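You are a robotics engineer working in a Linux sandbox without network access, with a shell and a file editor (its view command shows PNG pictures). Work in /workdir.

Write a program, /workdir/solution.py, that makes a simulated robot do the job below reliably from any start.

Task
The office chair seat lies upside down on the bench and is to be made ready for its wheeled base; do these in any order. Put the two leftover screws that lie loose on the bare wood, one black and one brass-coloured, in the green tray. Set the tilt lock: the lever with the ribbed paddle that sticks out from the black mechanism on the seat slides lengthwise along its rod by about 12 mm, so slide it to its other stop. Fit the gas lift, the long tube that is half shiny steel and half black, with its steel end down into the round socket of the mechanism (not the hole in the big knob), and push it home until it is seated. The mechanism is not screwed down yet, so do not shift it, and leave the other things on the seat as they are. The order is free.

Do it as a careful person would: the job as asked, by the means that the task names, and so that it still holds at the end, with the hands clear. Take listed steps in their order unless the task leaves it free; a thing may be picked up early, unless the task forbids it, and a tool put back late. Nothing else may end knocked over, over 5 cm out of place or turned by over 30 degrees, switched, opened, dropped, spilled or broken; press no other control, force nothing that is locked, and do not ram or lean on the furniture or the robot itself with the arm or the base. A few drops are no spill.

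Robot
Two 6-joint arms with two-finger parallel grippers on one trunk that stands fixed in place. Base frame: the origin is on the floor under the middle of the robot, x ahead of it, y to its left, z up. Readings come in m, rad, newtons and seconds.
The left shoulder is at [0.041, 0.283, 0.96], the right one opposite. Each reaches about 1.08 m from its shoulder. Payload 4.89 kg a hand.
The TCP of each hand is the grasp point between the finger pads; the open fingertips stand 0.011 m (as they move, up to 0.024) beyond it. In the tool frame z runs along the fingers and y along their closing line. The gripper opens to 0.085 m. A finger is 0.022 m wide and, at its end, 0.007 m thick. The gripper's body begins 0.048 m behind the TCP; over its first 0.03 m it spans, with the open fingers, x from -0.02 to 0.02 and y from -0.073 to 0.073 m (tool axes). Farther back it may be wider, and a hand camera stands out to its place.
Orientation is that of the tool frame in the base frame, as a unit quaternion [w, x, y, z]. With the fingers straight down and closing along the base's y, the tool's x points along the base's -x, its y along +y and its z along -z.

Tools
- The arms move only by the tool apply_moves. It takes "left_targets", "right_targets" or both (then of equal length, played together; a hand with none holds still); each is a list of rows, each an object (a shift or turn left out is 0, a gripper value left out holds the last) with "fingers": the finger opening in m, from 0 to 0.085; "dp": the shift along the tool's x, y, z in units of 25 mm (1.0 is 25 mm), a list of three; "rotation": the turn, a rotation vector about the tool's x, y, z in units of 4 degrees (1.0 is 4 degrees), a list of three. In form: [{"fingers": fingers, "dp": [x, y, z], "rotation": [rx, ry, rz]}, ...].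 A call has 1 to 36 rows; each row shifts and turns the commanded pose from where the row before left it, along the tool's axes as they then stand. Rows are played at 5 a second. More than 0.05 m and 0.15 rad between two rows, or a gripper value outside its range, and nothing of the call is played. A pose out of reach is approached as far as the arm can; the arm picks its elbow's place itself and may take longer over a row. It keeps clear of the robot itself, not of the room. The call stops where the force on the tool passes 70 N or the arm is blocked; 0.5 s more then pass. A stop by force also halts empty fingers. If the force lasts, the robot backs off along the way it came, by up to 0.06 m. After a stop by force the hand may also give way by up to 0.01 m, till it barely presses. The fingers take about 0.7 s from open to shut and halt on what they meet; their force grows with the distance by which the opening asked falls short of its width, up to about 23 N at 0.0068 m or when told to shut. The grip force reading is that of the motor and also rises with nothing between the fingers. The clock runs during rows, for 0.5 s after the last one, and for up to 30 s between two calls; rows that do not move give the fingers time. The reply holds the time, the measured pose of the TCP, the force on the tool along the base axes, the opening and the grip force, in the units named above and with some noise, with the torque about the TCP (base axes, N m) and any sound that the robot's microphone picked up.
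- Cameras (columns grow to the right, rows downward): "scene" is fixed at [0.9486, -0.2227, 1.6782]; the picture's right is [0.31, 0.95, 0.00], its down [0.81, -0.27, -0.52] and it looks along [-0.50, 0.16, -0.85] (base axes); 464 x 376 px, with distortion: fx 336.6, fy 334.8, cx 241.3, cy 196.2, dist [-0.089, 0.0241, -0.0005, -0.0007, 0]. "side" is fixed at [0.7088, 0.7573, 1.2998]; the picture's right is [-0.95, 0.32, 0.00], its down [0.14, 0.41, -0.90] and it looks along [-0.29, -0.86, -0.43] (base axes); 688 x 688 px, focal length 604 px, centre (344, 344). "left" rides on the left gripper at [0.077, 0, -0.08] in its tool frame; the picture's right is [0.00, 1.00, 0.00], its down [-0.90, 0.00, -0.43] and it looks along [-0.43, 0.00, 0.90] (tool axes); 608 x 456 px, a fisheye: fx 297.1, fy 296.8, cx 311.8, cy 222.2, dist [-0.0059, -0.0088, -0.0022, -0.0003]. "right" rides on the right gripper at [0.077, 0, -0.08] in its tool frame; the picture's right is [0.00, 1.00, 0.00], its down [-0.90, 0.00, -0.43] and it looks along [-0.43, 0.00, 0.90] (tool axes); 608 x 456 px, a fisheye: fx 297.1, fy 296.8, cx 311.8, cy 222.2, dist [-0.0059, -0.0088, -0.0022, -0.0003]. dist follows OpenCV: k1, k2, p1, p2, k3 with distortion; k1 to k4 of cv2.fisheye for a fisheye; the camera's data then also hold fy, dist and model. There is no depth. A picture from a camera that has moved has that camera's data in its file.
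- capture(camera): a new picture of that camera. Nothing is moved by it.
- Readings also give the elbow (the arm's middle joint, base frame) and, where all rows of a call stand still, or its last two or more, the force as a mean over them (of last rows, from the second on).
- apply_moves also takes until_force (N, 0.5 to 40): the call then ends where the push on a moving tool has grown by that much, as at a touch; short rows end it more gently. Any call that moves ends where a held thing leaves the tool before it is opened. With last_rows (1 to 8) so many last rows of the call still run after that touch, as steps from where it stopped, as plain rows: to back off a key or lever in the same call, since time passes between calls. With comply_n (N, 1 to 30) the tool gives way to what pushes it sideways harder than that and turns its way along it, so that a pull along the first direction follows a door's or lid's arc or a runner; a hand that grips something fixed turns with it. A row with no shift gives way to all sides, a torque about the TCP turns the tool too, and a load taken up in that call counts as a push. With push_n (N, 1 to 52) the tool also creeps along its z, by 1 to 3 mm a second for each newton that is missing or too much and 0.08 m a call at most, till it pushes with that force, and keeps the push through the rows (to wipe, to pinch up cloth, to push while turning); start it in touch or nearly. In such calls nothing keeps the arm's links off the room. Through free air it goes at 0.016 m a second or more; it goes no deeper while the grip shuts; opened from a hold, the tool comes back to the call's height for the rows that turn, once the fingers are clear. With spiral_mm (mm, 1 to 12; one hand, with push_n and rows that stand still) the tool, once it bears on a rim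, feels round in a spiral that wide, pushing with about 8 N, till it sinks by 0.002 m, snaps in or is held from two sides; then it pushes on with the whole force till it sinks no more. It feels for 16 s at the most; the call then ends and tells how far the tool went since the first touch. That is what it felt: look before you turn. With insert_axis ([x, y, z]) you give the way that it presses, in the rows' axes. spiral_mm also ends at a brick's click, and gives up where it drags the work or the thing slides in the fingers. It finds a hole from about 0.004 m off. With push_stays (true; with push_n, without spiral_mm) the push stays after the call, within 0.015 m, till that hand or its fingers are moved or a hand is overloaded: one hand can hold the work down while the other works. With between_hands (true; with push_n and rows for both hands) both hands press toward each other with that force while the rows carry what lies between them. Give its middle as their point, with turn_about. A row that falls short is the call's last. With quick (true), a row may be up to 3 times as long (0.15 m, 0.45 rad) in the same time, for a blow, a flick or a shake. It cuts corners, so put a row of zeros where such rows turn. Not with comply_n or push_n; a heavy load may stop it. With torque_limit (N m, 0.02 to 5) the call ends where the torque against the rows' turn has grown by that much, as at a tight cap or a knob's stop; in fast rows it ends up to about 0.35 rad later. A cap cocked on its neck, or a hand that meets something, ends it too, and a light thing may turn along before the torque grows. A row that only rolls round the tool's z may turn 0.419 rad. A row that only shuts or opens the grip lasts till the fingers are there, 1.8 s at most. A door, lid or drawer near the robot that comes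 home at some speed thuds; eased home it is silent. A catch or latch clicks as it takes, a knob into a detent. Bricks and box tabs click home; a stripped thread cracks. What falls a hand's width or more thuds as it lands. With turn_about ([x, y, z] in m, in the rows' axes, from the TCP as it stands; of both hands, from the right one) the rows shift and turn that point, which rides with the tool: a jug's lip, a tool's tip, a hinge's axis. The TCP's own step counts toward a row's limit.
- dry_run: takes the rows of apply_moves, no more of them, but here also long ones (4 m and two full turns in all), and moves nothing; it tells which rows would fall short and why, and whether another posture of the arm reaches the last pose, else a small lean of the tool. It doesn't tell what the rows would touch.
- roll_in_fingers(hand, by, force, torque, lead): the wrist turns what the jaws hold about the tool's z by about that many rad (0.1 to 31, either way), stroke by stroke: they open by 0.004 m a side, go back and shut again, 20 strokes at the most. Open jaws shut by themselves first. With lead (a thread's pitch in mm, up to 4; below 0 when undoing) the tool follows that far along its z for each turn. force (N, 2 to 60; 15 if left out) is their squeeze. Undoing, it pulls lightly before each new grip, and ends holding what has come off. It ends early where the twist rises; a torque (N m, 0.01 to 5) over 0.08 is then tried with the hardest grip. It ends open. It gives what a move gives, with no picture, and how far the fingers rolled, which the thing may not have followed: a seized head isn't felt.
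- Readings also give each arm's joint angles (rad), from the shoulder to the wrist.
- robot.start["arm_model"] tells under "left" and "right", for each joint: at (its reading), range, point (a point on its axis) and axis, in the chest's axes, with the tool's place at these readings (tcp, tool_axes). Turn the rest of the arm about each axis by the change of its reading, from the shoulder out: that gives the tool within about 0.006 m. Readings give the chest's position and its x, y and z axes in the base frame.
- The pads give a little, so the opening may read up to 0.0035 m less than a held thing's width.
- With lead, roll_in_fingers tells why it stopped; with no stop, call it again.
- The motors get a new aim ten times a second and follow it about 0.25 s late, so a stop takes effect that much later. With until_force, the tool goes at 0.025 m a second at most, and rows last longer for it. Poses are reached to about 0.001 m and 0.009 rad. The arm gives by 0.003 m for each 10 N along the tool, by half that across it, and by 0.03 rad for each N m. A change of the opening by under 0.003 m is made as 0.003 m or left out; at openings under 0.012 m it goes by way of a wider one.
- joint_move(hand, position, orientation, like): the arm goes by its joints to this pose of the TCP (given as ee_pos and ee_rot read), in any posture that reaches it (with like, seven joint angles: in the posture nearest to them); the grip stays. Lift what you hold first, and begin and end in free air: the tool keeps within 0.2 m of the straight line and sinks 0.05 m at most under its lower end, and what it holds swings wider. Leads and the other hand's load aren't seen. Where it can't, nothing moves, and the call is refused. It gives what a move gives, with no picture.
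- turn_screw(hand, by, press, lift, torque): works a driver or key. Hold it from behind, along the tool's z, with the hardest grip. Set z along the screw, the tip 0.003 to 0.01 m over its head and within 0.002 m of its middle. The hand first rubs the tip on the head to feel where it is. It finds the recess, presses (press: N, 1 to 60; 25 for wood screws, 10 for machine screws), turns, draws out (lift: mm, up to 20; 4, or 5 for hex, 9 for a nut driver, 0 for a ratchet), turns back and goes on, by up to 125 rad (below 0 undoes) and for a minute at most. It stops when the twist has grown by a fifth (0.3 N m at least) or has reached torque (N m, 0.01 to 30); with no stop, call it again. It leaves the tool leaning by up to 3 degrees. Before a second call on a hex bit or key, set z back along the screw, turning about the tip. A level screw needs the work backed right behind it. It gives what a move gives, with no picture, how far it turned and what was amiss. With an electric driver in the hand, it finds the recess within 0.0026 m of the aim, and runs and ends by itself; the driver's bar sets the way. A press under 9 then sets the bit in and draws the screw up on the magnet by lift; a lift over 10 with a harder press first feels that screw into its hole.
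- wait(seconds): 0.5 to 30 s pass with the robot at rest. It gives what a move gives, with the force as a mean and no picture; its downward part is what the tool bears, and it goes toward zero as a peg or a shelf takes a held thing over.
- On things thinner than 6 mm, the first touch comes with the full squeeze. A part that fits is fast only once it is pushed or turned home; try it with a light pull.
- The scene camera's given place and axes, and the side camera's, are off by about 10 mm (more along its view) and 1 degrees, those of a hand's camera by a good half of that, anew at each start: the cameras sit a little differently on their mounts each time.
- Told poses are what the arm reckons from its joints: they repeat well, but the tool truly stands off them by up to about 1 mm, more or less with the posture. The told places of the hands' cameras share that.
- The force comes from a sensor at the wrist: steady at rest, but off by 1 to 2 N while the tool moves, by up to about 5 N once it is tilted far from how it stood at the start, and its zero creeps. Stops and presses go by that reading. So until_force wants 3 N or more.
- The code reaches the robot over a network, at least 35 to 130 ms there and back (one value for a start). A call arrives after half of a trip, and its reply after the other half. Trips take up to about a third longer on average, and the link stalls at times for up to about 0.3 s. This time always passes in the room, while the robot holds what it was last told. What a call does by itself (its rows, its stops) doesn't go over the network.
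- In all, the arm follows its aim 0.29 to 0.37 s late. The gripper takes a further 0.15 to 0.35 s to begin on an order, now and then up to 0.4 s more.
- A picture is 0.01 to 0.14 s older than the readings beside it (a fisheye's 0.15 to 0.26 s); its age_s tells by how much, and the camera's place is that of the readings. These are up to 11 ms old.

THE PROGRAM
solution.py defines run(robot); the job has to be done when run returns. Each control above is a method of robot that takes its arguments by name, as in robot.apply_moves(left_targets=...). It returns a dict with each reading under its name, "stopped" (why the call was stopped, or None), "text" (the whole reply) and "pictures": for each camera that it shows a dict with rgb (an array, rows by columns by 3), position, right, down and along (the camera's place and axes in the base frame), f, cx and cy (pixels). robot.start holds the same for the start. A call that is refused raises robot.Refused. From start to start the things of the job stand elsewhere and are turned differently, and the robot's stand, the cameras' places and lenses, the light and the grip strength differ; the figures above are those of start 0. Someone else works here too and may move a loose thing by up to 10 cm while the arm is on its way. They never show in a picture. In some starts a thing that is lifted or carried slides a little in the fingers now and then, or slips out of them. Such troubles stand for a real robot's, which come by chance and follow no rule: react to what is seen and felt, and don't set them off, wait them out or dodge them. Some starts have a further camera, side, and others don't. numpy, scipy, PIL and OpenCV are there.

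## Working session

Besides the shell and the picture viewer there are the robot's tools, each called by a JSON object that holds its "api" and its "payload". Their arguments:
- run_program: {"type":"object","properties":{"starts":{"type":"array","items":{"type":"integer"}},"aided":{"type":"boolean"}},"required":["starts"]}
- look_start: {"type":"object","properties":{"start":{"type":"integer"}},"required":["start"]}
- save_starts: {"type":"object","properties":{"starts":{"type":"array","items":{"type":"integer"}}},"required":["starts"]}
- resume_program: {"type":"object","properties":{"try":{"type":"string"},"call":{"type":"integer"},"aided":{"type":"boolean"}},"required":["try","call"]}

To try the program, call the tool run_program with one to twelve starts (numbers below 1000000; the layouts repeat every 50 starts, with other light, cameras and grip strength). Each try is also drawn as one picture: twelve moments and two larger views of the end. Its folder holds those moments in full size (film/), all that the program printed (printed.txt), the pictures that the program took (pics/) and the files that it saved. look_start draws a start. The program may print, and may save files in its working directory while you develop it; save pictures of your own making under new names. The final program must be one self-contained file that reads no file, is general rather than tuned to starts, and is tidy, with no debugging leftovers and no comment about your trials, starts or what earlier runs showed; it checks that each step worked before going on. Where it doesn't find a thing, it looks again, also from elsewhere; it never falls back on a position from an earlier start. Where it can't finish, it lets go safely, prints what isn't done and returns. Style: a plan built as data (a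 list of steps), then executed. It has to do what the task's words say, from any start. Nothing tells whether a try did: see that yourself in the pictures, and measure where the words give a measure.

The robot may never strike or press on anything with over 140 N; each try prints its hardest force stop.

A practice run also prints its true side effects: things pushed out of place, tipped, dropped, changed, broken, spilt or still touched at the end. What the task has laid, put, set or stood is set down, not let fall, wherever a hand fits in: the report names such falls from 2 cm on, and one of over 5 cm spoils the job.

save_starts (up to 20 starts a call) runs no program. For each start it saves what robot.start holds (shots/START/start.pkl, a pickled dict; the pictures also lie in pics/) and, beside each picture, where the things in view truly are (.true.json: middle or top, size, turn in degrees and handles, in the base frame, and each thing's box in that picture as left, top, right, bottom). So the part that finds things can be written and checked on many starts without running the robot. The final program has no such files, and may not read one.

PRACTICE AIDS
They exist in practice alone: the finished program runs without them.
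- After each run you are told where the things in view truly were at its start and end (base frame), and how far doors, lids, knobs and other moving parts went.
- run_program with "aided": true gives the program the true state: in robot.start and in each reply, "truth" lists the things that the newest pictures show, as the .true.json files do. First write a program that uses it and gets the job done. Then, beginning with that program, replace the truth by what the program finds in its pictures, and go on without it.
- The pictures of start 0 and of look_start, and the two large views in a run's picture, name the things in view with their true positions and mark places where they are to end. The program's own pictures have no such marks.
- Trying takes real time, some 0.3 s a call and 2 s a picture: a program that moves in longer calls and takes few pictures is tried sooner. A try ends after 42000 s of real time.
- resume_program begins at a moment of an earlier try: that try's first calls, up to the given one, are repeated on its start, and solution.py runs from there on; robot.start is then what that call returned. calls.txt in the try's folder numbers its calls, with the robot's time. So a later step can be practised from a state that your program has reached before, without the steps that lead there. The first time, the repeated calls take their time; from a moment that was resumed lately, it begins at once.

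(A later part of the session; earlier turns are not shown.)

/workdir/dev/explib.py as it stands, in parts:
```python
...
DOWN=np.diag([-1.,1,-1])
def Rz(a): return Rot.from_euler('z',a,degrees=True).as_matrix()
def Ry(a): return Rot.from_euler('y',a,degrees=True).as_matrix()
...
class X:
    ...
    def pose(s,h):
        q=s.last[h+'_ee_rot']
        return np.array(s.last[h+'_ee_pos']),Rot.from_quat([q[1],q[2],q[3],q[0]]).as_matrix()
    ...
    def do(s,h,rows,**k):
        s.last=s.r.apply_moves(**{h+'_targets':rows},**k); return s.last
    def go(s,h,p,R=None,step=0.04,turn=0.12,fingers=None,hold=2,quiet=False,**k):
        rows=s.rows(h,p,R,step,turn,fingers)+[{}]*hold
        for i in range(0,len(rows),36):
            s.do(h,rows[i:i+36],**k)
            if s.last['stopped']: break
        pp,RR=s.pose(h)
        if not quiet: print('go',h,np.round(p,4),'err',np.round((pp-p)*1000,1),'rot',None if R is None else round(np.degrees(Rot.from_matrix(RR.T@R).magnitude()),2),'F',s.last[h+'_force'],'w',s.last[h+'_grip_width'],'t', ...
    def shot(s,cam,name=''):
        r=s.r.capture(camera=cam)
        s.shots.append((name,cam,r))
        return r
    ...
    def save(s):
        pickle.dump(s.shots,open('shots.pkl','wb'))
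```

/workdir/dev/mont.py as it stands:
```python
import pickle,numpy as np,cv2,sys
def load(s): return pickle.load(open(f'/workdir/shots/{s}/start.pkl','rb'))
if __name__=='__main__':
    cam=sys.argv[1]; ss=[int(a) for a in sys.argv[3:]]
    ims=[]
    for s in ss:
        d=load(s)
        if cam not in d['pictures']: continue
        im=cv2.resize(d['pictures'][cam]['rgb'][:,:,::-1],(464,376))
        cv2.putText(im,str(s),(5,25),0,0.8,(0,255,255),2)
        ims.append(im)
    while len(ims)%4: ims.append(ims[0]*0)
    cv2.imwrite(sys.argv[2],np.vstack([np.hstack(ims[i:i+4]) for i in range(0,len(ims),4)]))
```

{"api": "resume_program", "payload": {"try": "007_start0", "call": 17, "aided": true}}

```text
start 0: the program ran to its end; ended at 81 s after 22 calls; force stops 0; side effects: none; picture: runs/018_start0/film.png
truly, at the start (base frame, m): extra long blackened cross-head screw middle [0.415, -0.035, 0.754], turned -90.0 degrees; green parts tray middle [0.28, -0.208, 0.762], turned -65.0 degrees; brass-coloured cross-head screw middle [0.221, 0.031, 0.764], turned 9.0 degrees; tilt housing middle [0.782, -0.053, 0.856], turned to -0.0 degrees (shut 0.0, open 14.0); cross-head screw middle [0.615, -0.265, 0.815], turned -90.0 degrees; height lever middle [0.824, -0.265, 0.87], turned to -0.0 degrees (shut 0.0, open 25.0); scrap of clear wrapping film middle [0.566, -0.225, 0.83], its own corners [[0.546, -0.188, 0.825], [0.536, -0.257, 0.825], [0.585, -0.259, 0.825], [0.594, -0.201, 0.825]], 87% lying open; cross-head screw middle [0.749, -0.274, 0.815], turned -90.0 degrees; left front armrest thread middle [0.575, 0.15, 0.79], slid to -0.0 (shut 0.0, open 0.0); cross-head screw middle [0.708, 0.14, 0.815], turned -90.0 degrees; gas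 lift sleeve middle [0.629, 0.266, 0.775], turned to 0.0 degrees (shut 0.0, open 360.0); gas lift middle [0.485, 0.266, 0.775], turned 90.0 degrees; sliding end of the gas lift middle [0.68, 0.266, 0.775], slid to 0.0005 (shut 0.0, open 0.085); black screwdriver middle [0.643, -0.17, 0.838], turned -147.0 degrees; long cross-head screw middle [0.656, -0.008, 0.829], turned -37.0 degrees; cross-head screw middle [0.759, 0.063, 0.829], turned 62.0 degrees
truly, at the end (base frame, m): extra long blackened cross-head screw middle [0.415, -0.035, 0.754], turned -90.0 degrees; green parts tray middle [0.28, -0.208, 0.762], turned -65.0 degrees; brass-coloured cross-head screw middle [0.221, 0.031, 0.764], turned 9.0 degrees; tilt housing middle [0.782, -0.053, 0.856], turned to -0.0 degrees (shut 0.0, open 14.0); gas lift middle [0.82, -0.054, 0.992], turned 63.0 degrees; tilt tension knob middle [0.74, -0.047, 0.911], turned to 360.0 degrees (shut 0.0, open 1080.0); gas lift sleeve middle [0.82, -0.054, 1.136], turned to -0.0 degrees (shut 0.0, open 360.0); tilt mechanism middle [0.811, -0.053, 0.847], turned -94.0 degrees; washer middle [0.833, -0.121, 0.826], turned -90.0 degrees; sliding end of the gas lift middle [0.82, -0.054, 1.187], slid to 0.0005 (shut 0.0, open 0.085); cross-head screw middle [0.807, 0.029, 0.829], turned -17.0 degrees; extra long cross-head screw middle [0.787, 0.033, 0.829], turned -18.0 degrees; washer middle [0.849, 0.033, 0.826], turned -90.0 degrees; short cross-head screw middle [0.823, 0.043, 0.83], turned 15.0 degrees; cross-head screw middle [0.773, 0.04, 0.829], turned -11.0 degrees; cross-head screw middle [0.754, 0.042, 0.829], turned 18.0 degrees
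truly, parts that move: tilt housing turns from 0 (shut) to 14 (open) degrees: -0 at the start, -0 to -0 on the way, -0 at the end; height lever turns from 0 (shut) to 25 (open) degrees: -0 at the start, -0 to -0 on the way, -0 at the end; left front armrest thread slides from 0 (shut) to 0 (open) mm: -0 at the start, -0 to -0 on the way, -0 at the end; gas lift sleeve turns from 0 (shut) to 360 (open) degrees: 0 at the start, 0 to 0 on the way, -0 at the end; sliding end of the gas lift slides from 0 (shut) to 85 (open) mm: 0.5 at the start, 0.4 to 0.5 on the way, 0.5 at the end; tilt tension knob turns from 0 (shut) to 1080 (open) degrees: 360 at the start, 360 to 360 on the way, 360 at the end; rear right plate thread slides from 0 (shut) to 0 (open) mm: -0 at the start, -0 to -0 on the way, -0 at the end
go left [ 0.8205 -0.0538  1.03  ] err [0.5 0.8 2.3] rot 0.3 F [4.7, 4.8, 5.0] w 0.0698 t 54.0 None []
0.0273 [-0.6, 5.4, 0.9] [5.3, -2.5, 0.7]
57.2:-5.3 4.1:-2.9 | 54.7:-5.7 1.6:-2.8 | 52.7:-4.1 -0.3:0.0 | 52.6:-0.3 -0.4:5.4 | 52.5:4.6 -0.4:9.5 | 52.5:9.7 -0.5:14.9 | 52.4:14.7 -0.6:20.4 | 52.3:20.0 -2.5:23.6 | 50.8:23.2 -5.5:23.7 | 
 [('gas lift', [0.82, -0.054, 0.993], 0, None), ('gas lift sle', [0.82, -0.055, 1.137], None, -0.0), ('sliding end ', [0.819, -0.055, 1.187], None, 0.0004)]
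50.9:19.1 -5.5:19.0 | 51.0:14.2 -5.4:12.6 | 51.0:8.9 -5.4:7.2 | 
let go [('gas lift', [0.82, -0.054, 0.992], 0, None), ('gas lift sle', [0.82, -0.054, 1.136], None, -0.0), ('sliding end ', [0.82, -0.054, 1.187], None, 0.0005)]
```

```bash
cd /workdir
cat runs/018_start0/calls.txt | tail -5
cat dev/explib.py > solution.py && cat >> solution.py <<'E'
def snd(x): return [l for l in x.last['text'].split('\n') if not l.startswith(('left','right','time','chest'))]
def tr(r): return [(t['name'][:12],t['centre'],t.get('tilt'),t.get('now')) for t in r['truth'] if 'gas lift' in t['name']]
def run(robot):
    x=X(robot)
    x.do('left',[{}]*30)
    print(tr(x.shot('side','p')))
    S=np.array([0.8205,-0.0538,0.975])
    def step(hs,d,**kw):
        k={}
        for h in hs:
            p,R=x.pose(h)
            k[h+'_targets']=[{'dp':list(R.T@np.array(d)/0.025)},{},{},{}]
        x.last=robot.apply_moves(**k,**kw)
        F=[x.last.get(h+'_mean force',x.last[h+'_force']) for h in hs]
        print(np.round((x.pose(h)[0]-S)*1000,1),np.round(F[0],1),*snd(x),end=' | ')
        return F[0][2]
    p,R=x.pose('left')
    x.go('left',[S[0],S[1],1.09],R,step=0.015)
    x.do('left',[{'fingers':0}]+[{}]*6)
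    for i in range(16):
        F=step(['left'],[0,0,0.001 if i<12 else 0.003])
        if F<-18: break
    print('\n',tr(x.shot('side','p')))
    x.save()
E
```

```text
35 72.3 s apply_moves
36 73.8 s apply_moves
37 75.3 s apply_moves
38 80.7 s apply_moves
39 80.7 s capture
```

{"api": "resume_program", "payload": {"try": "018_start0", "call": 38, "aided": true}}

```text
start 0: the program ran to its end; ended at 107 s after 14 calls; force stops 0; side effects: lift swivel is still touched; picture: runs/019_start0/film.png
truly, at the start (base frame, m): extra long blackened cross-head screw middle [0.415, -0.035, 0.754], turned -90.0 degrees; green parts tray middle [0.28, -0.208, 0.762], turned -65.0 degrees; brass-coloured cross-head screw middle [0.221, 0.031, 0.764], turned 9.0 degrees; tilt housing middle [0.782, -0.053, 0.856], turned to -0.0 degrees (shut 0.0, open 14.0); cross-head screw middle [0.615, -0.265, 0.815], turned -90.0 degrees; height lever middle [0.824, -0.265, 0.87], turned to -0.0 degrees (shut 0.0, open 25.0); scrap of clear wrapping film middle [0.566, -0.225, 0.83], its own corners [[0.546, -0.188, 0.825], [0.536, -0.257, 0.825], [0.585, -0.259, 0.825], [0.594, -0.201, 0.825]], 87% lying open; cross-head screw middle [0.749, -0.274, 0.815], turned -90.0 degrees; left front armrest thread middle [0.575, 0.15, 0.79], slid to -0.0 (shut 0.0, open 0.0); cross-head screw middle [0.708, 0.14, 0.815], turned -90.0 degrees; gas lift sleeve middle [0.629, 0.266, 0.775], turned to 0.0 degrees (shut 0.0, open 360.0); gas lift middle [0.485, 0.266, 0.775], turned 90.0 degrees; sliding end of the gas lift middle [0.68, 0.266, 0.775], slid to 0.0005 (shut 0.0, open 0.085); black screwdriver middle [0.643, -0.17, 0.838], turned -147.0 degrees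; long cross-head screw middle [0.656, -0.008, 0.829], turned -37.0 degrees; cross-head screw middle [0.759, 0.063, 0.829], turned 62.0 degrees
truly, at the end (base frame, m): extra long blackened cross-head screw middle [0.415, -0.035, 0.754], turned -90.0 degrees; green parts tray middle [0.28, -0.208, 0.762], turned -65.0 degrees; brass-coloured cross-head screw middle [0.221, 0.031, 0.764], turned 9.0 degrees; tilt housing middle [0.785, -0.054, 0.857], turned to -0.0 degrees (shut 0.0, open 14.0); gas lift middle [0.822, -0.054, 0.993], turned 63.0 degrees; gas lift sleeve middle [0.821, -0.054, 1.137], turned to 0.2 degrees (shut 0.0, open 360.0); tilt tension knob middle [0.742, -0.047, 0.911], turned to 360.0 degrees (shut 0.0, open 1080.0); sliding end of the gas lift middle [0.821, -0.054, 1.188], slid to 0.0001 (shut 0.0, open 0.085); tilt mechanism middle [0.814, -0.054, 0.847], turned -94.0 degrees; washer middle [0.833, -0.121, 0.826], turned -90.0 degrees; cross-head screw middle [0.807, 0.029, 0.829], turned -17.0 degrees; extra long cross-head screw middle [0.787, 0.033, 0.829], turned -18.0 degrees; washer middle [0.849, 0.033, 0.826], turned -90.0 degrees; short cross-head screw middle [0.823, 0.043, 0.83], turned 15.0 degrees; cross-head screw middle [0.773, 0.04, 0.829], turned -11.0 degrees; cross-head screw middle [0.754, 0.042, 0.829], turned 18.0 degrees
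truly, parts that move: tilt housing turns from 0 (shut) to 14 (open) degrees: -0 at the start, -0 to -0 on the way, -0 at the end; height lever turns from 0 (shut) to 25 (open) degrees: -0 at the start, -0 to -0 on the way, -0 at the end; left front armrest thread slides from 0 (shut) to 0 (open) mm: -0 at the start, -0 to -0 on the way, -0 at the end; gas lift sleeve turns from 0 (shut) to 360 (open) degrees: 0 at the start, 0 to 0.2 on the way, 0.2 at the end; sliding end of the gas lift slides from 0 (shut) to 85 (open) mm: 0.5 at the start, 0.1 to 0.5 on the way, 0.1 at the end; tilt tension knob turns from 0 (shut) to 1080 (open) degrees: 360 at the start, 360 to 360 on the way, 360 at the end; rear right plate thread slides from 0 (shut) to 0 (open) mm: -0 at the start, -0 to -0 on the way, -0 at the end
[('gas lift', [0.82, -0.054, 0.992], 0, None), ('gas lift sle', [0.82, -0.054, 1.136], None, -0.0), ('sliding end ', [0.82, -0.054, 1.187], None, 0.0005)]
go left [ 0.8205 -0.0538  1.09  ] err [ 1.7 -1.4 -5.3] rot 0.9 F [4.2, 4.0, 0.1] w 0.085 t 89.5 None []
[  1.7  -1.5 109.6] [ 3.   4.1 -0.5] | [  1.7  -1.5 109.7] [ 1.6  4.6 -6.4] | [  1.7  -1.5 109.7] [ 1.1  4.8 -8.3] | [  1.7  -1.5 109.7] [  0.7   4.9 -10.1] | [  1.7  -1.5 109.7] [  0.3   5.1 -11.8] | [  1.7  -1.5 109.7] [ -0.    5.2 -13.3] | [  2.   -1.6 109.8] [  0.4   5.2 -14.8] | [  2.8  -1.7 109.7] [  1.1   4.8 -16.6] | [  3.1  -2.2 113.4] [  2.8   4.4 -23.1] | 
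 [('gas lift', [0.822, -0.054, 0.993], 0, None), ('gas lift sle', [0.821, -0.054, 1.137], None, 0.2), ('sliding end ', [0.821, -0.054, 1.188], None, 0.0001)]
```

```bash
cd /workdir
cat dev/explib.py > solution.py && cat >> solution.py <<'E'
def snd(x): return [l for l in x.last['text'].split('\n') if not l.startswith(('left','right','time','chest'))]
def tr(r): return [(t['centre'],t.get('tilt')) for t in r['truth'] if 'gas lift'==t['name']]
def run(robot):
    x=X(robot)
    x.do('left',[{}]*3)
    S=np.array([0.8205,-0.0538,0.975])
    def step(hs,dz,**kw):
        k={}
        for h in hs:
            p,R=x.pose(h)
            d=np.array([0,0,dz])
            k[h+'_targets']=[{'dp':list(R.T@d/0.025)},{},{},{}]
        x.last=robot.apply_moves(**k,**kw)
        F=[x.last.get(h+'_mean force',x.last[h+'_force'])[2] for h in ('left','right')]
        print('%.1f+%.1f'%tuple(F),*snd(x),end=' | ')
        return sum(F)
    Rr=lambda a:Rz(a)@Ry(-60)@DOWN
    x.go('right',S-Rr(85)[:,2]*0.08,Rr(85),fingers=0.05,quiet=True)
    x.go('right',S,Rr(85),step=0.02,quiet=True)
    B=['right','left']
    for F in (5,22,28,34,40,45):
        x.last=robot.apply_moves(left_targets=[{'fingers':0.0}]+[{}]*6,right_targets=[{'fingers':0.0}]+[{}]*6)
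        step(B,0.005);step(B,-0.003)
        n=0
        for i in range(24):
            n+=1
            if step(B,-0.0015)>F: break
        x.last=robot.apply_moves(left_targets=[{'fingers':0.0}]+[{}]*2,right_targets=[{'fingers':0.0}]+[{}]*2)
        step(B,0.0015*(n-1))
        x.last=robot.apply_moves(left_targets=[{'fingers':0.085}]+[{}]*14,right_targets=[{'fingers':0.085}]+[{}]*14)
        t=tr(x.shot('side','p'))
        print('\n==',F,'let go',t)
        if t[0][1]<2: break
    x.save()
E
```

```text
(no output)
```

{"api": "resume_program", "payload": {"try": "007_start0", "call": 17, "aided": true}}

```text
start 0: the program ran to its end; ended at 89 s after 26 calls; force stops 0; side effects: none; picture: runs/020_start0/film.png
truly, at the start (base frame, m): extra long blackened cross-head screw middle [0.415, -0.035, 0.754], turned -90.0 degrees; green parts tray middle [0.28, -0.208, 0.762], turned -65.0 degrees; brass-coloured cross-head screw middle [0.221, 0.031, 0.764], turned 9.0 degrees; tilt housing middle [0.782, -0.053, 0.856], turned to -0.0 degrees (shut 0.0, open 14.0); cross-head screw middle [0.615, -0.265, 0.815], turned -90.0 degrees; height lever middle [0.824, -0.265, 0.87], turned to -0.0 degrees (shut 0.0, open 25.0); scrap of clear wrapping film middle [0.566, -0.225, 0.83], its own corners [[0.546, -0.188, 0.825], [0.536, -0.257, 0.825], [0.585, -0.259, 0.825], [0.594, -0.201, 0.825]], 87% lying open; cross-head screw middle [0.749, -0.274, 0.815], turned -90.0 degrees; left front armrest thread middle [0.575, 0.15, 0.79], slid to -0.0 (shut 0.0, open 0.0); cross-head screw middle [0.708, 0.14, 0.815], turned -90.0 degrees; gas lift sleeve middle [0.629, 0.266, 0.775], turned to 0.0 degrees (shut 0.0, open 360.0); gas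 lift middle [0.485, 0.266, 0.775], turned 90.0 degrees; sliding end of the gas lift middle [0.68, 0.266, 0.775], slid to 0.0005 (shut 0.0, open 0.085); black screwdriver middle [0.643, -0.17, 0.838], turned -147.0 degrees; long cross-head screw middle [0.656, -0.008, 0.829], turned -37.0 degrees; cross-head screw middle [0.759, 0.063, 0.829], turned 62.0 degrees
truly, at the end (base frame, m): extra long blackened cross-head screw middle [0.415, -0.035, 0.754], turned -90.0 degrees; green parts tray middle [0.28, -0.208, 0.762], turned -65.0 degrees; brass-coloured cross-head screw middle [0.221, 0.031, 0.764], turned 9.0 degrees; tilt housing middle [0.78, -0.05, 0.856], turned to -0.0 degrees (shut 0.0, open 14.0); gas lift middle [0.818, -0.05, 0.992], turned 64.0 degrees; gas lift sleeve middle [0.818, -0.05, 1.136], turned to 0.9 degrees (shut 0.0, open 360.0); tilt tension knob middle [0.738, -0.044, 0.911], turned to 360.0 degrees (shut 0.0, open 1080.0); sliding end of the gas lift middle [0.818, -0.05, 1.186], slid to 0.0006 (shut 0.0, open 0.085); tilt mechanism middle [0.809, -0.05, 0.847], turned -93.0 degrees; washer middle [0.833, -0.121, 0.826], turned -90.0 degrees; cross-head screw middle [0.807, 0.029, 0.829], turned -17.0 degrees; extra long cross-head screw middle [0.787, 0.033, 0.829], turned -18.0 degrees; washer middle [0.849, 0.033, 0.826], turned -90.0 degrees; short cross-head screw middle [0.823, 0.043, 0.83], turned 15.0 degrees; cross-head screw middle [0.773, 0.04, 0.829], turned -11.0 degrees; cross-head screw middle [0.754, 0.042, 0.829], turned 18.0 degrees
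truly, parts that move: tilt housing turns from 0 (shut) to 14 (open) degrees: -0 at the start, -0 to -0 on the way, -0 at the end; height lever turns from 0 (shut) to 25 (open) degrees: -0 at the start, -0 to -0 on the way, -0 at the end; left front armrest thread slides from 0 (shut) to 0 (open) mm: -0 at the start, -0 to -0 on the way, -0 at the end; gas lift sleeve turns from 0 (shut) to 360 (open) degrees: 0 at the start, 0 to 0.9 on the way, 0.9 at the end; sliding end of the gas lift slides from 0 (shut) to 85 (open) mm: 0.5 at the start, 0.4 to 0.6 on the way, 0.6 at the end; tilt tension knob turns from 0 (shut) to 1080 (open) degrees: 360 at the start, 360 to 360 on the way, 360 at the end; rear right plate thread slides from 0 (shut) to 0 (open) mm: -0 at the start, -0 to -0 on the way, -0 at the end
-8.8+-0.0 | -8.2+0.0 | -8.4+0.2 | -6.0+1.9 | 0.1+4.9 | 4.5+6.6 | -4.1+-0.4 | 
== 5 let go [([0.808, -0.057, 0.991], 5)]
-5.6+-5.7 | -0.9+-2.2 | 1.5+0.2 | 2.5+3.0 | 5.7+6.9 heard: snap | 9.3+8.9 | 11.3+12.5 | 1.2+1.7 | 
== 22 let go [([0.818, -0.05, 0.992], 0)]
```

```bash
cd /workdir
cat > dev/t_head.py <<'E'
def snd(x): return [l for l in x.last['text'].split('\n') if not l.startswith(('left','right','time','chest'))]
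def tr(r): return [(t['centre'],t.get('tilt')) for t in r['truth'] if t['name'] in('gas lift','tilt mechanism')]
S=np.array([0.8205,-0.0538,0.975])
Rr=lambda a:Rz(a)@Ry(-60)@DOWN
B=['right','left']
def step(x,hs,d,n=3,**kw):
    k={}
    d=np.array([0,0,d]) if np.isscalar(d) else np.array(d)
    for h in hs:
        p,R=x.pose(h)
        k[h+'_targets']=[{'dp':list(R.T@d/0.025)}]+[{}]*n
    x.last=x.r.apply_moves(**k,**kw)
    return rep(x)
def rep(x):
    F=[x.last.get(h+'_mean force',x.last[h+'_force'])[2] for h in ('left','right')]
    print('L%.1f:%.1f R%.1f:%.1f'%((x.pose('left')[0][2]-1.075)*1e3,F[0],(x.pose('right')[0][2]-S[2])*1e3,F[1]),*snd(x),end=' | ')
    x.snap='snap' in x.last['text']
    return sum(F)
def grip(x,hs,w,n=6):
    x.last=x.r.apply_moves(**{h+'_targets':[{'fingers':w}]+[{}]*n for h in hs}); print('grip',hs,w,end=' '); rep(x)
E
cat dev/explib.py dev/t_head.py > solution.py && cat >> solution.py <<'E'
def run(robot):
    x=X(robot)
    x.do('left',[{}]*3)
    x.go('right',S-Rr(85)[:,2]*0.08,Rr(85),fingers=0.05,quiet=True)
    x.go('right',S,Rr(85),step=0.02,quiet=True)
    for i in range(10):
        if step(x,['left'],-0.002)>0: break
    print(tr(x.shot('side','p')))
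    grip(x,['right'],0)
    for i in range(14):
        if step(x,B,-0.001)>40 or x.snap: break
    print(tr(x.shot('side','p')))
    grip(x,B,0.085,14)
    print(tr(x.shot('side','p')))
E
```

```text
(no output)
```

{"api": "resume_program", "payload": {"try": "007_start0", "call": 17, "aided": true}}

```text
start 0: the program ran to its end; ended at 61 s after 11 calls; force stops 0; side effects: none; picture: runs/021_start0/film.png
truly, at the start (base frame, m): extra long blackened cross-head screw middle [0.415, -0.035, 0.754], turned -90.0 degrees; green parts tray middle [0.28, -0.208, 0.762], turned -65.0 degrees; brass-coloured cross-head screw middle [0.221, 0.031, 0.764], turned 9.0 degrees; tilt housing middle [0.782, -0.053, 0.856], turned to -0.0 degrees (shut 0.0, open 14.0); cross-head screw middle [0.615, -0.265, 0.815], turned -90.0 degrees; height lever middle [0.824, -0.265, 0.87], turned to -0.0 degrees (shut 0.0, open 25.0); scrap of clear wrapping film middle [0.566, -0.225, 0.83], its own corners [[0.546, -0.188, 0.825], [0.536, -0.257, 0.825], [0.585, -0.259, 0.825], [0.594, -0.201, 0.825]], 87% lying open; cross-head screw middle [0.749, -0.274, 0.815], turned -90.0 degrees; left front armrest thread middle [0.575, 0.15, 0.79], slid to -0.0 (shut 0.0, open 0.0); cross-head screw middle [0.708, 0.14, 0.815], turned -90.0 degrees; gas lift sleeve middle [0.629, 0.266, 0.775], turned to 0.0 degrees (shut 0.0, open 360.0); gas lift middle [0.485, 0.266, 0.775], turned 90.0 degrees; sliding end of the gas lift middle [0.68, 0.266, 0.775], slid to 0.0005 (shut 0.0, open 0.085); black screwdriver middle [0.643, -0.17, 0.838], turned -147.0 degrees; long cross-head screw middle [0.656, -0.008, 0.829], turned -37.0 degrees; cross-head screw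 middle [0.759, 0.063, 0.829], turned 62.0 degrees
truly, at the end (base frame, m): extra long blackened cross-head screw middle [0.415, -0.035, 0.754], turned -90.0 degrees; green parts tray middle [0.28, -0.208, 0.762], turned -65.0 degrees; brass-coloured cross-head screw middle [0.221, 0.031, 0.764], turned 9.0 degrees; tilt housing middle [0.782, -0.053, 0.856], turned to -0.0 degrees (shut 0.0, open 14.0); gas lift middle [0.82, -0.053, 0.992], turned 64.0 degrees; gas lift sleeve middle [0.82, -0.053, 1.136], turned to 0.1 degrees (shut 0.0, open 360.0); tilt tension knob middle [0.74, -0.046, 0.911], turned to 360.0 degrees (shut 0.0, open 1080.0); sliding end of the gas lift middle [0.82, -0.053, 1.187], slid to 0.0004 (shut 0.0, open 0.085); tilt mechanism middle [0.811, -0.053, 0.847], turned -93.0 degrees; washer middle [0.833, -0.121, 0.826], turned -90.0 degrees; cross-head screw middle [0.807, 0.029, 0.829], turned -17.0 degrees; extra long cross-head screw middle [0.787, 0.033, 0.829], turned -18.0 degrees; washer middle [0.849, 0.033, 0.826], turned -90.0 degrees; short cross-head screw middle [0.823, 0.043, 0.83], turned 15.0 degrees; cross-head screw middle [0.773, 0.04, 0.829], turned -11.0 degrees; cross-head screw middle [0.754, 0.042, 0.829], turned 18.0 degrees
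truly, parts that move: tilt housing turns from 0 (shut) to 14 (open) degrees: -0 at the start, -0 to -0 on the way, -0 at the end; height lever turns from 0 (shut) to 25 (open) degrees: -0 at the start, -0 to -0 on the way, -0 at the end; left front armrest thread slides from 0 (shut) to 0 (open) mm: -0 at the start, -0 to -0 on the way, -0 at the end; gas lift sleeve turns from 0 (shut) to 360 (open) degrees: 0 at the start, 0 to 0.1 on the way, 0.1 at the end; sliding end of the gas lift slides from 0 (shut) to 85 (open) mm: 0.5 at the start, 0.4 to 0.5 on the way, 0.4 at the end; tilt tension knob turns from 0 (shut) to 1080 (open) degrees: 360 at the start, 360 to 360 on the way, 360 at the end; rear right plate thread slides from 0 (shut) to 0 (open) mm: -0 at the start, -0 to -0 on the way, -0 at the end
L-2.9:-7.7 R-0.2:0.5 | L-3.1:-0.2 R-0.1:0.5 | [([0.82, -0.053, 0.991], 0), ([0.811, -0.053, 0.847], 0)]
grip ['right'] 0 L-3.4:2.5 R-0.1:0.5 | L-2.7:4.4 R0.9:3.8 heard: snap | [([0.82, -0.053, 0.992], 0), ([0.811, -0.053, 0.847], 0)]
grip ['right', 'left'] 0.085 L-2.6:0.0 R-1.6:0.9 | [([0.82, -0.053, 0.992], 0), ([0.811, -0.053, 0.847], 0)]
```

```bash
cd /workdir
python3 - <<'E'
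import json,glob
import numpy as np
for s in range(35):
    N={}
    for f in glob.glob(f'shots/{s}/pics/*.true.json'):
        for t in json.load(open(f))['things']: N.setdefault(t['name'],t)
    g=lambda n:np.array(N[n]['centre']) if n in N else np.full(3,np.nan)
    b=g('extra long blackened cross-head screw')
    print(s,'blk',b[:2],'lever',np.round(g('height lever')-b,3)[:2],N.get('tilt lock slide of the height lever',{}).get('now'),'brass',g('brass-coloured cross-head screw')[:2],N['brass-coloured cross-head screw']['tilt'],'tray',g('green parts tray')[:2],N['green parts tray']['yaw'])
E
cd dev && python3 mont.py right ../v/a.png 0 1 2 3 4 5 6 7 8 9 10 11 12 13 14 15
```

```text
0 blk [ 0.415 -0.035] lever [ 0.409 -0.23 ] None brass [0.221 0.031] 0 tray [ 0.28  -0.208] -65.0
1 blk [ 0.415 -0.035] lever [ 0.409 -0.23 ] None brass [0.434 0.139] 0 tray [ 0.283 -0.118] -13.0
2 blk [ 0.515 -0.035] lever [ 0.409 -0.23 ] None brass [0.538 0.224] 0 tray [ 0.335 -0.119] 105.0
3 blk [ 0.515 -0.085] lever [nan nan] None brass [0.61  0.169] 0 tray [ 0.396 -0.143] 91.0
4 blk [ 0.465 -0.035] lever [ 0.409 -0.23 ] None brass [0.486 0.034] 0 tray [ 0.355 -0.235] -107.0
5 blk [ 0.465 -0.035] lever [nan nan] None brass [ 0.526 -0.051] 0 tray [ 0.327 -0.025] -176.0
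6 blk [0.465 0.015] lever [ 0.409 -0.23 ] None brass [0.316 0.173] 0 tray [ 0.418 -0.071] -176.0
7 blk [ 0.415 -0.035] lever [nan nan] None brass [0.382 0.048] 0 tray [ 0.319 -0.203] -74.0
8 blk [ 0.415 -0.085] lever [nan nan] None brass [0.339 0.144] 0 tray [ 0.301 -0.273] -65.0
9 blk [ 0.415 -0.035] lever [nan nan] None brass [ 0.48  -0.015] 0 tray [ 0.273 -0.045] 139.0
10 blk [ 0.465 -0.085] lever [ 0.409 -0.23 ] None brass [0.319 0.137] 0 tray [ 0.303 -0.258] 124.0
11 blk [ 0.465 -0.085] lever [ 0.409 -0.23 ] None brass [ 0.433 -0.12 ] 0 tray [ 0.283 -0.283] 82.0
12 blk [0.415 0.015] lever [ 0.409 -0.23 ] None brass [0.438 0.159] 0 tray [ 0.345 -0.11 ] -90.0
13 blk [ 0.415 -0.035] lever [nan nan] None brass [0.222 0.094] 0 tray [ 0.265 -0.199] 6.0
14 blk [0.465 0.015] lever [nan nan] None brass [ 0.509 -0.071] 0 tray [ 0.403 -0.106] -113.0
15 blk [ 0.515 -0.035] lever [nan nan] None brass [0.506 0.157] 0 tray [ 0.383 -0.037] -149.0
16 blk [ 0.465 -0.035] lever [nan nan] None brass [ 0.526 -0.166] 0 tray [ 0.358 -0.239] 38.0
17 blk [0.465 0.015] lever [nan nan] None brass [0.45  0.113] 0 tray [0.328 0.074] 105.0
18 blk [ 0.465 -0.035] lever [nan nan] None brass [0.488 0.135] 0 tray [ 0.326 -0.022] 141.0
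19 blk [ 0.415 -0.035] lever [nan nan] None brass [0.383 0.229] 0 tray [ 0.278 -0.198] 166.0
20 blk [ 0.465 -0.035] lever [ 0.409 -0.23 ] None brass [ 0.315 -0.102] 0 tray [ 0.452 -0.184] -6.0
21 blk [0.465 0.015] lever [ 0.409 -0.23 ] None brass [0.356 0.158] 0 tray [ 0.469 -0.162] -106.0
22 blk [ 0.465 -0.035] lever [nan nan] None brass [0.389 0.039] 0 tray [ 0.326 -0.174] 74.0
23 blk [ 0.415 -0.035] lever [nan nan] None brass [0.436 0.001] 0 tray [ 0.268 -0.019] -64.0
24 blk [0.515 0.015] lever [nan nan] None brass [0.543 0.08 ] 0 tray [0.41  0.005] 107.0
25 blk [ 0.465 -0.035] lever [ 0.409 -0.23 ] None brass [0.414 0.198] 0 tray [ 0.341 -0.205] 40.0
26 blk [ 0.515 -0.035] lever [ 0.409 -0.23 ] None brass [ 0.565 -0.138] 0 tray [ 0.37 -0.09] -82.0
27 blk [ 0.465 -0.035] lever [nan nan] None brass [ 0.398 -0.036] 0 tray [ 0.43  -0.152] -71.0
28 blk [ 0.515 -0.085] lever [nan nan] None brass [ 0.387 -0.144] 0 tray [ 0.443 -0.282] -33.0
29 blk [ 0.515 -0.035] lever [nan nan] None brass [0.591 0.309] 0 tray [ 0.499 -0.22 ] 159.0
30 blk [ 0.515 -0.035] lever [ 0.409 -0.23 ] None brass [0.427 0.163] 0 tray [ 0.344 -0.144] -81.0
31 blk [ 0.415 -0.035] lever [ 0.409 -0.23 ] None brass [ 0.317 -0.035] 0 tray [ 0.287 -0.149] 65.0
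32 blk [ 0.415 -0.035] lever [nan nan] None brass [0.391 0.05 ] 0 tray [ 0.3   -0.215] -153.0
33 blk [ 0.515 -0.085] lever [ 0.409 -0.23 ] None brass [0.372 0.132] 0 tray [ 0.391 -0.025] 29.0
34 blk [ 0.515 -0.035] lever [ 0.409 -0.23 ] None brass [ 0.545 -0.081] 0 tray [ 0.34  -0.191] 108.0
```

View /workdir/v/a.png

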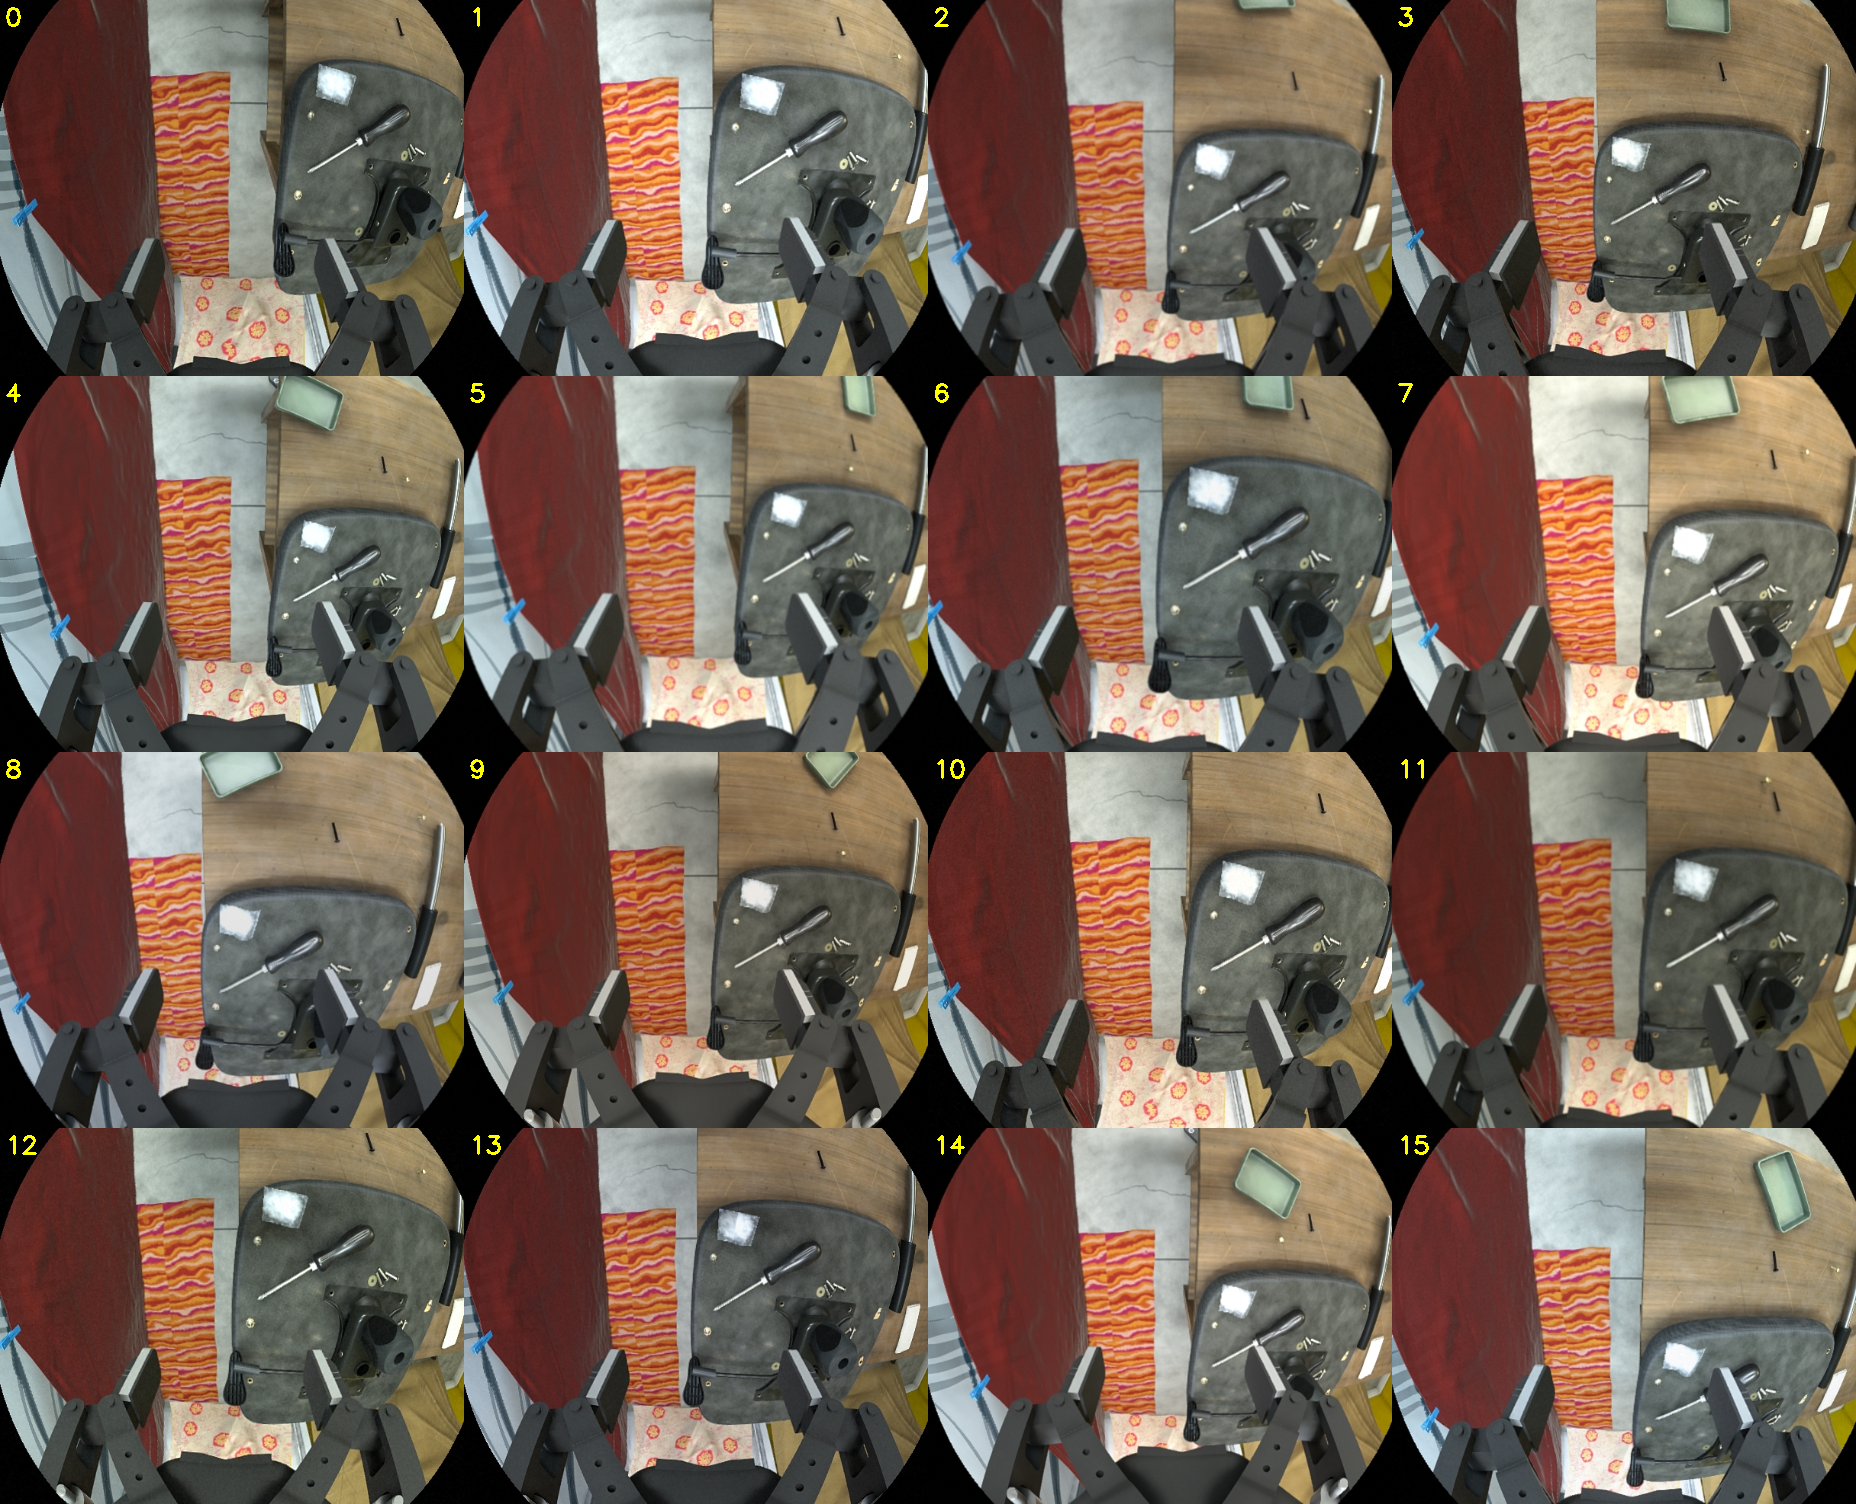

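```bash
cd /workdir && ls runs/005_start0/pics runs/007_start0/pics | tr '\n' ' '; cat runs/005_start0/pics/$(ls runs/005_start0/pics | grep right.json | head -1); python3 - <<'E'
import pickle
st=pickle.load(open('/workdir/shots/0/start.pkl','rb'))
print(st['arm_model']['left']['range'],st['arm_model']['right']['range'])
for r in ('005','007'):
    print([(i,n,c) for i,(n,c,_) in enumerate(pickle.load(open(f'/workdir/runs/{r}_start0/shots.pkl','rb')))])
E
```

```text
runs/005_start0/pics: 000_left.json 000_left.png 000_right.json 000_right.png 000_scene.json 000_scene.png 000_side.json 000_side.png 006_left.json 006_left.png 010_left.json 010_left.png 015_left.json 015_left.png 017_right.json 017_right.png 020_right.json 020_right.png 071_right.json 071_right.png 072_left.json 072_left.png 073_side.json 073_side.png 075_right.json 075_right.png 107_right.json 107_right.png 111_right.json 111_right.png  runs/007_start0/pics: 000_left.json 000_left.png 000_right.json 000_right.png 000_scene.json 000_scene.png 000_side.json 000_side.png 006_right.json 006_right.png 021_right.json 021_right.png 024_right.json 024_right.png 027_right.json 027_right.png {"position": [0.563, -0.3818, 1.1788], "right": [0.0002, 1.0, -0.0018], "down": [0.9016, 0.0006, 0.4325], "along": [0.4325, -0.0017, -0.9016], "f": 297.1, "cx": 311.8, "cy": 222.2, "fy": 296.8, "dist": [-0.0059, -0.0088, -0.0022, -0.0003], "model": "fisheye", "age_s": 0.204}[[-2.96706, 2.96706], [-1.65806, 1.95477], [0.0, 0.0], [0.03491, 2.86234], [-1.15192, 4.76475], [-2.96706, 2.96706], [-3.05433, 3.05433]] [[-2.96706, 2.96706], [-1.65806, 1.95477], [0.0, 0.0], [0.03491, 2.86234], [-1.15192, 4.76475], [-2.96706, 2.96706], [-3.05433, 3.05433]]
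[(0, 'held', 'left'), (1, 'up', 'left'), (2, 'over', 'left'), (3, 'tip', 'right'), (4, 'tip', 'right'), (5, 'in', 'right'), (6, 'in', 'left'), (7, 'in', 'side'), (8, 'above', 'right'), (9, 'pushed', 'right'), (10, 'above', 'right')]
[(0, 'probe', 'right'), (1, 'tip', 'right'), (2, 'touch', 'right'), (3, 'spiral', 'right')]
```

```bash
cd /workdir && python3 - <<'E'
import cv2,numpy as np
a=[cv2.imread(f'runs/005_start0/pics/{n}_right.png') for n in ('017','020')]
b=[cv2.resize(i[110:340,150:460],None,fx=1.96,fy=1.96,interpolation=cv2.INTER_CUBIC) for i in a]
b=[cv2.resize(i,(608,456)) for i in b]
cv2.imwrite('v/a.png',np.vstack([np.hstack(a),np.hstack(b)]))
E
```

```text
(no output)
```

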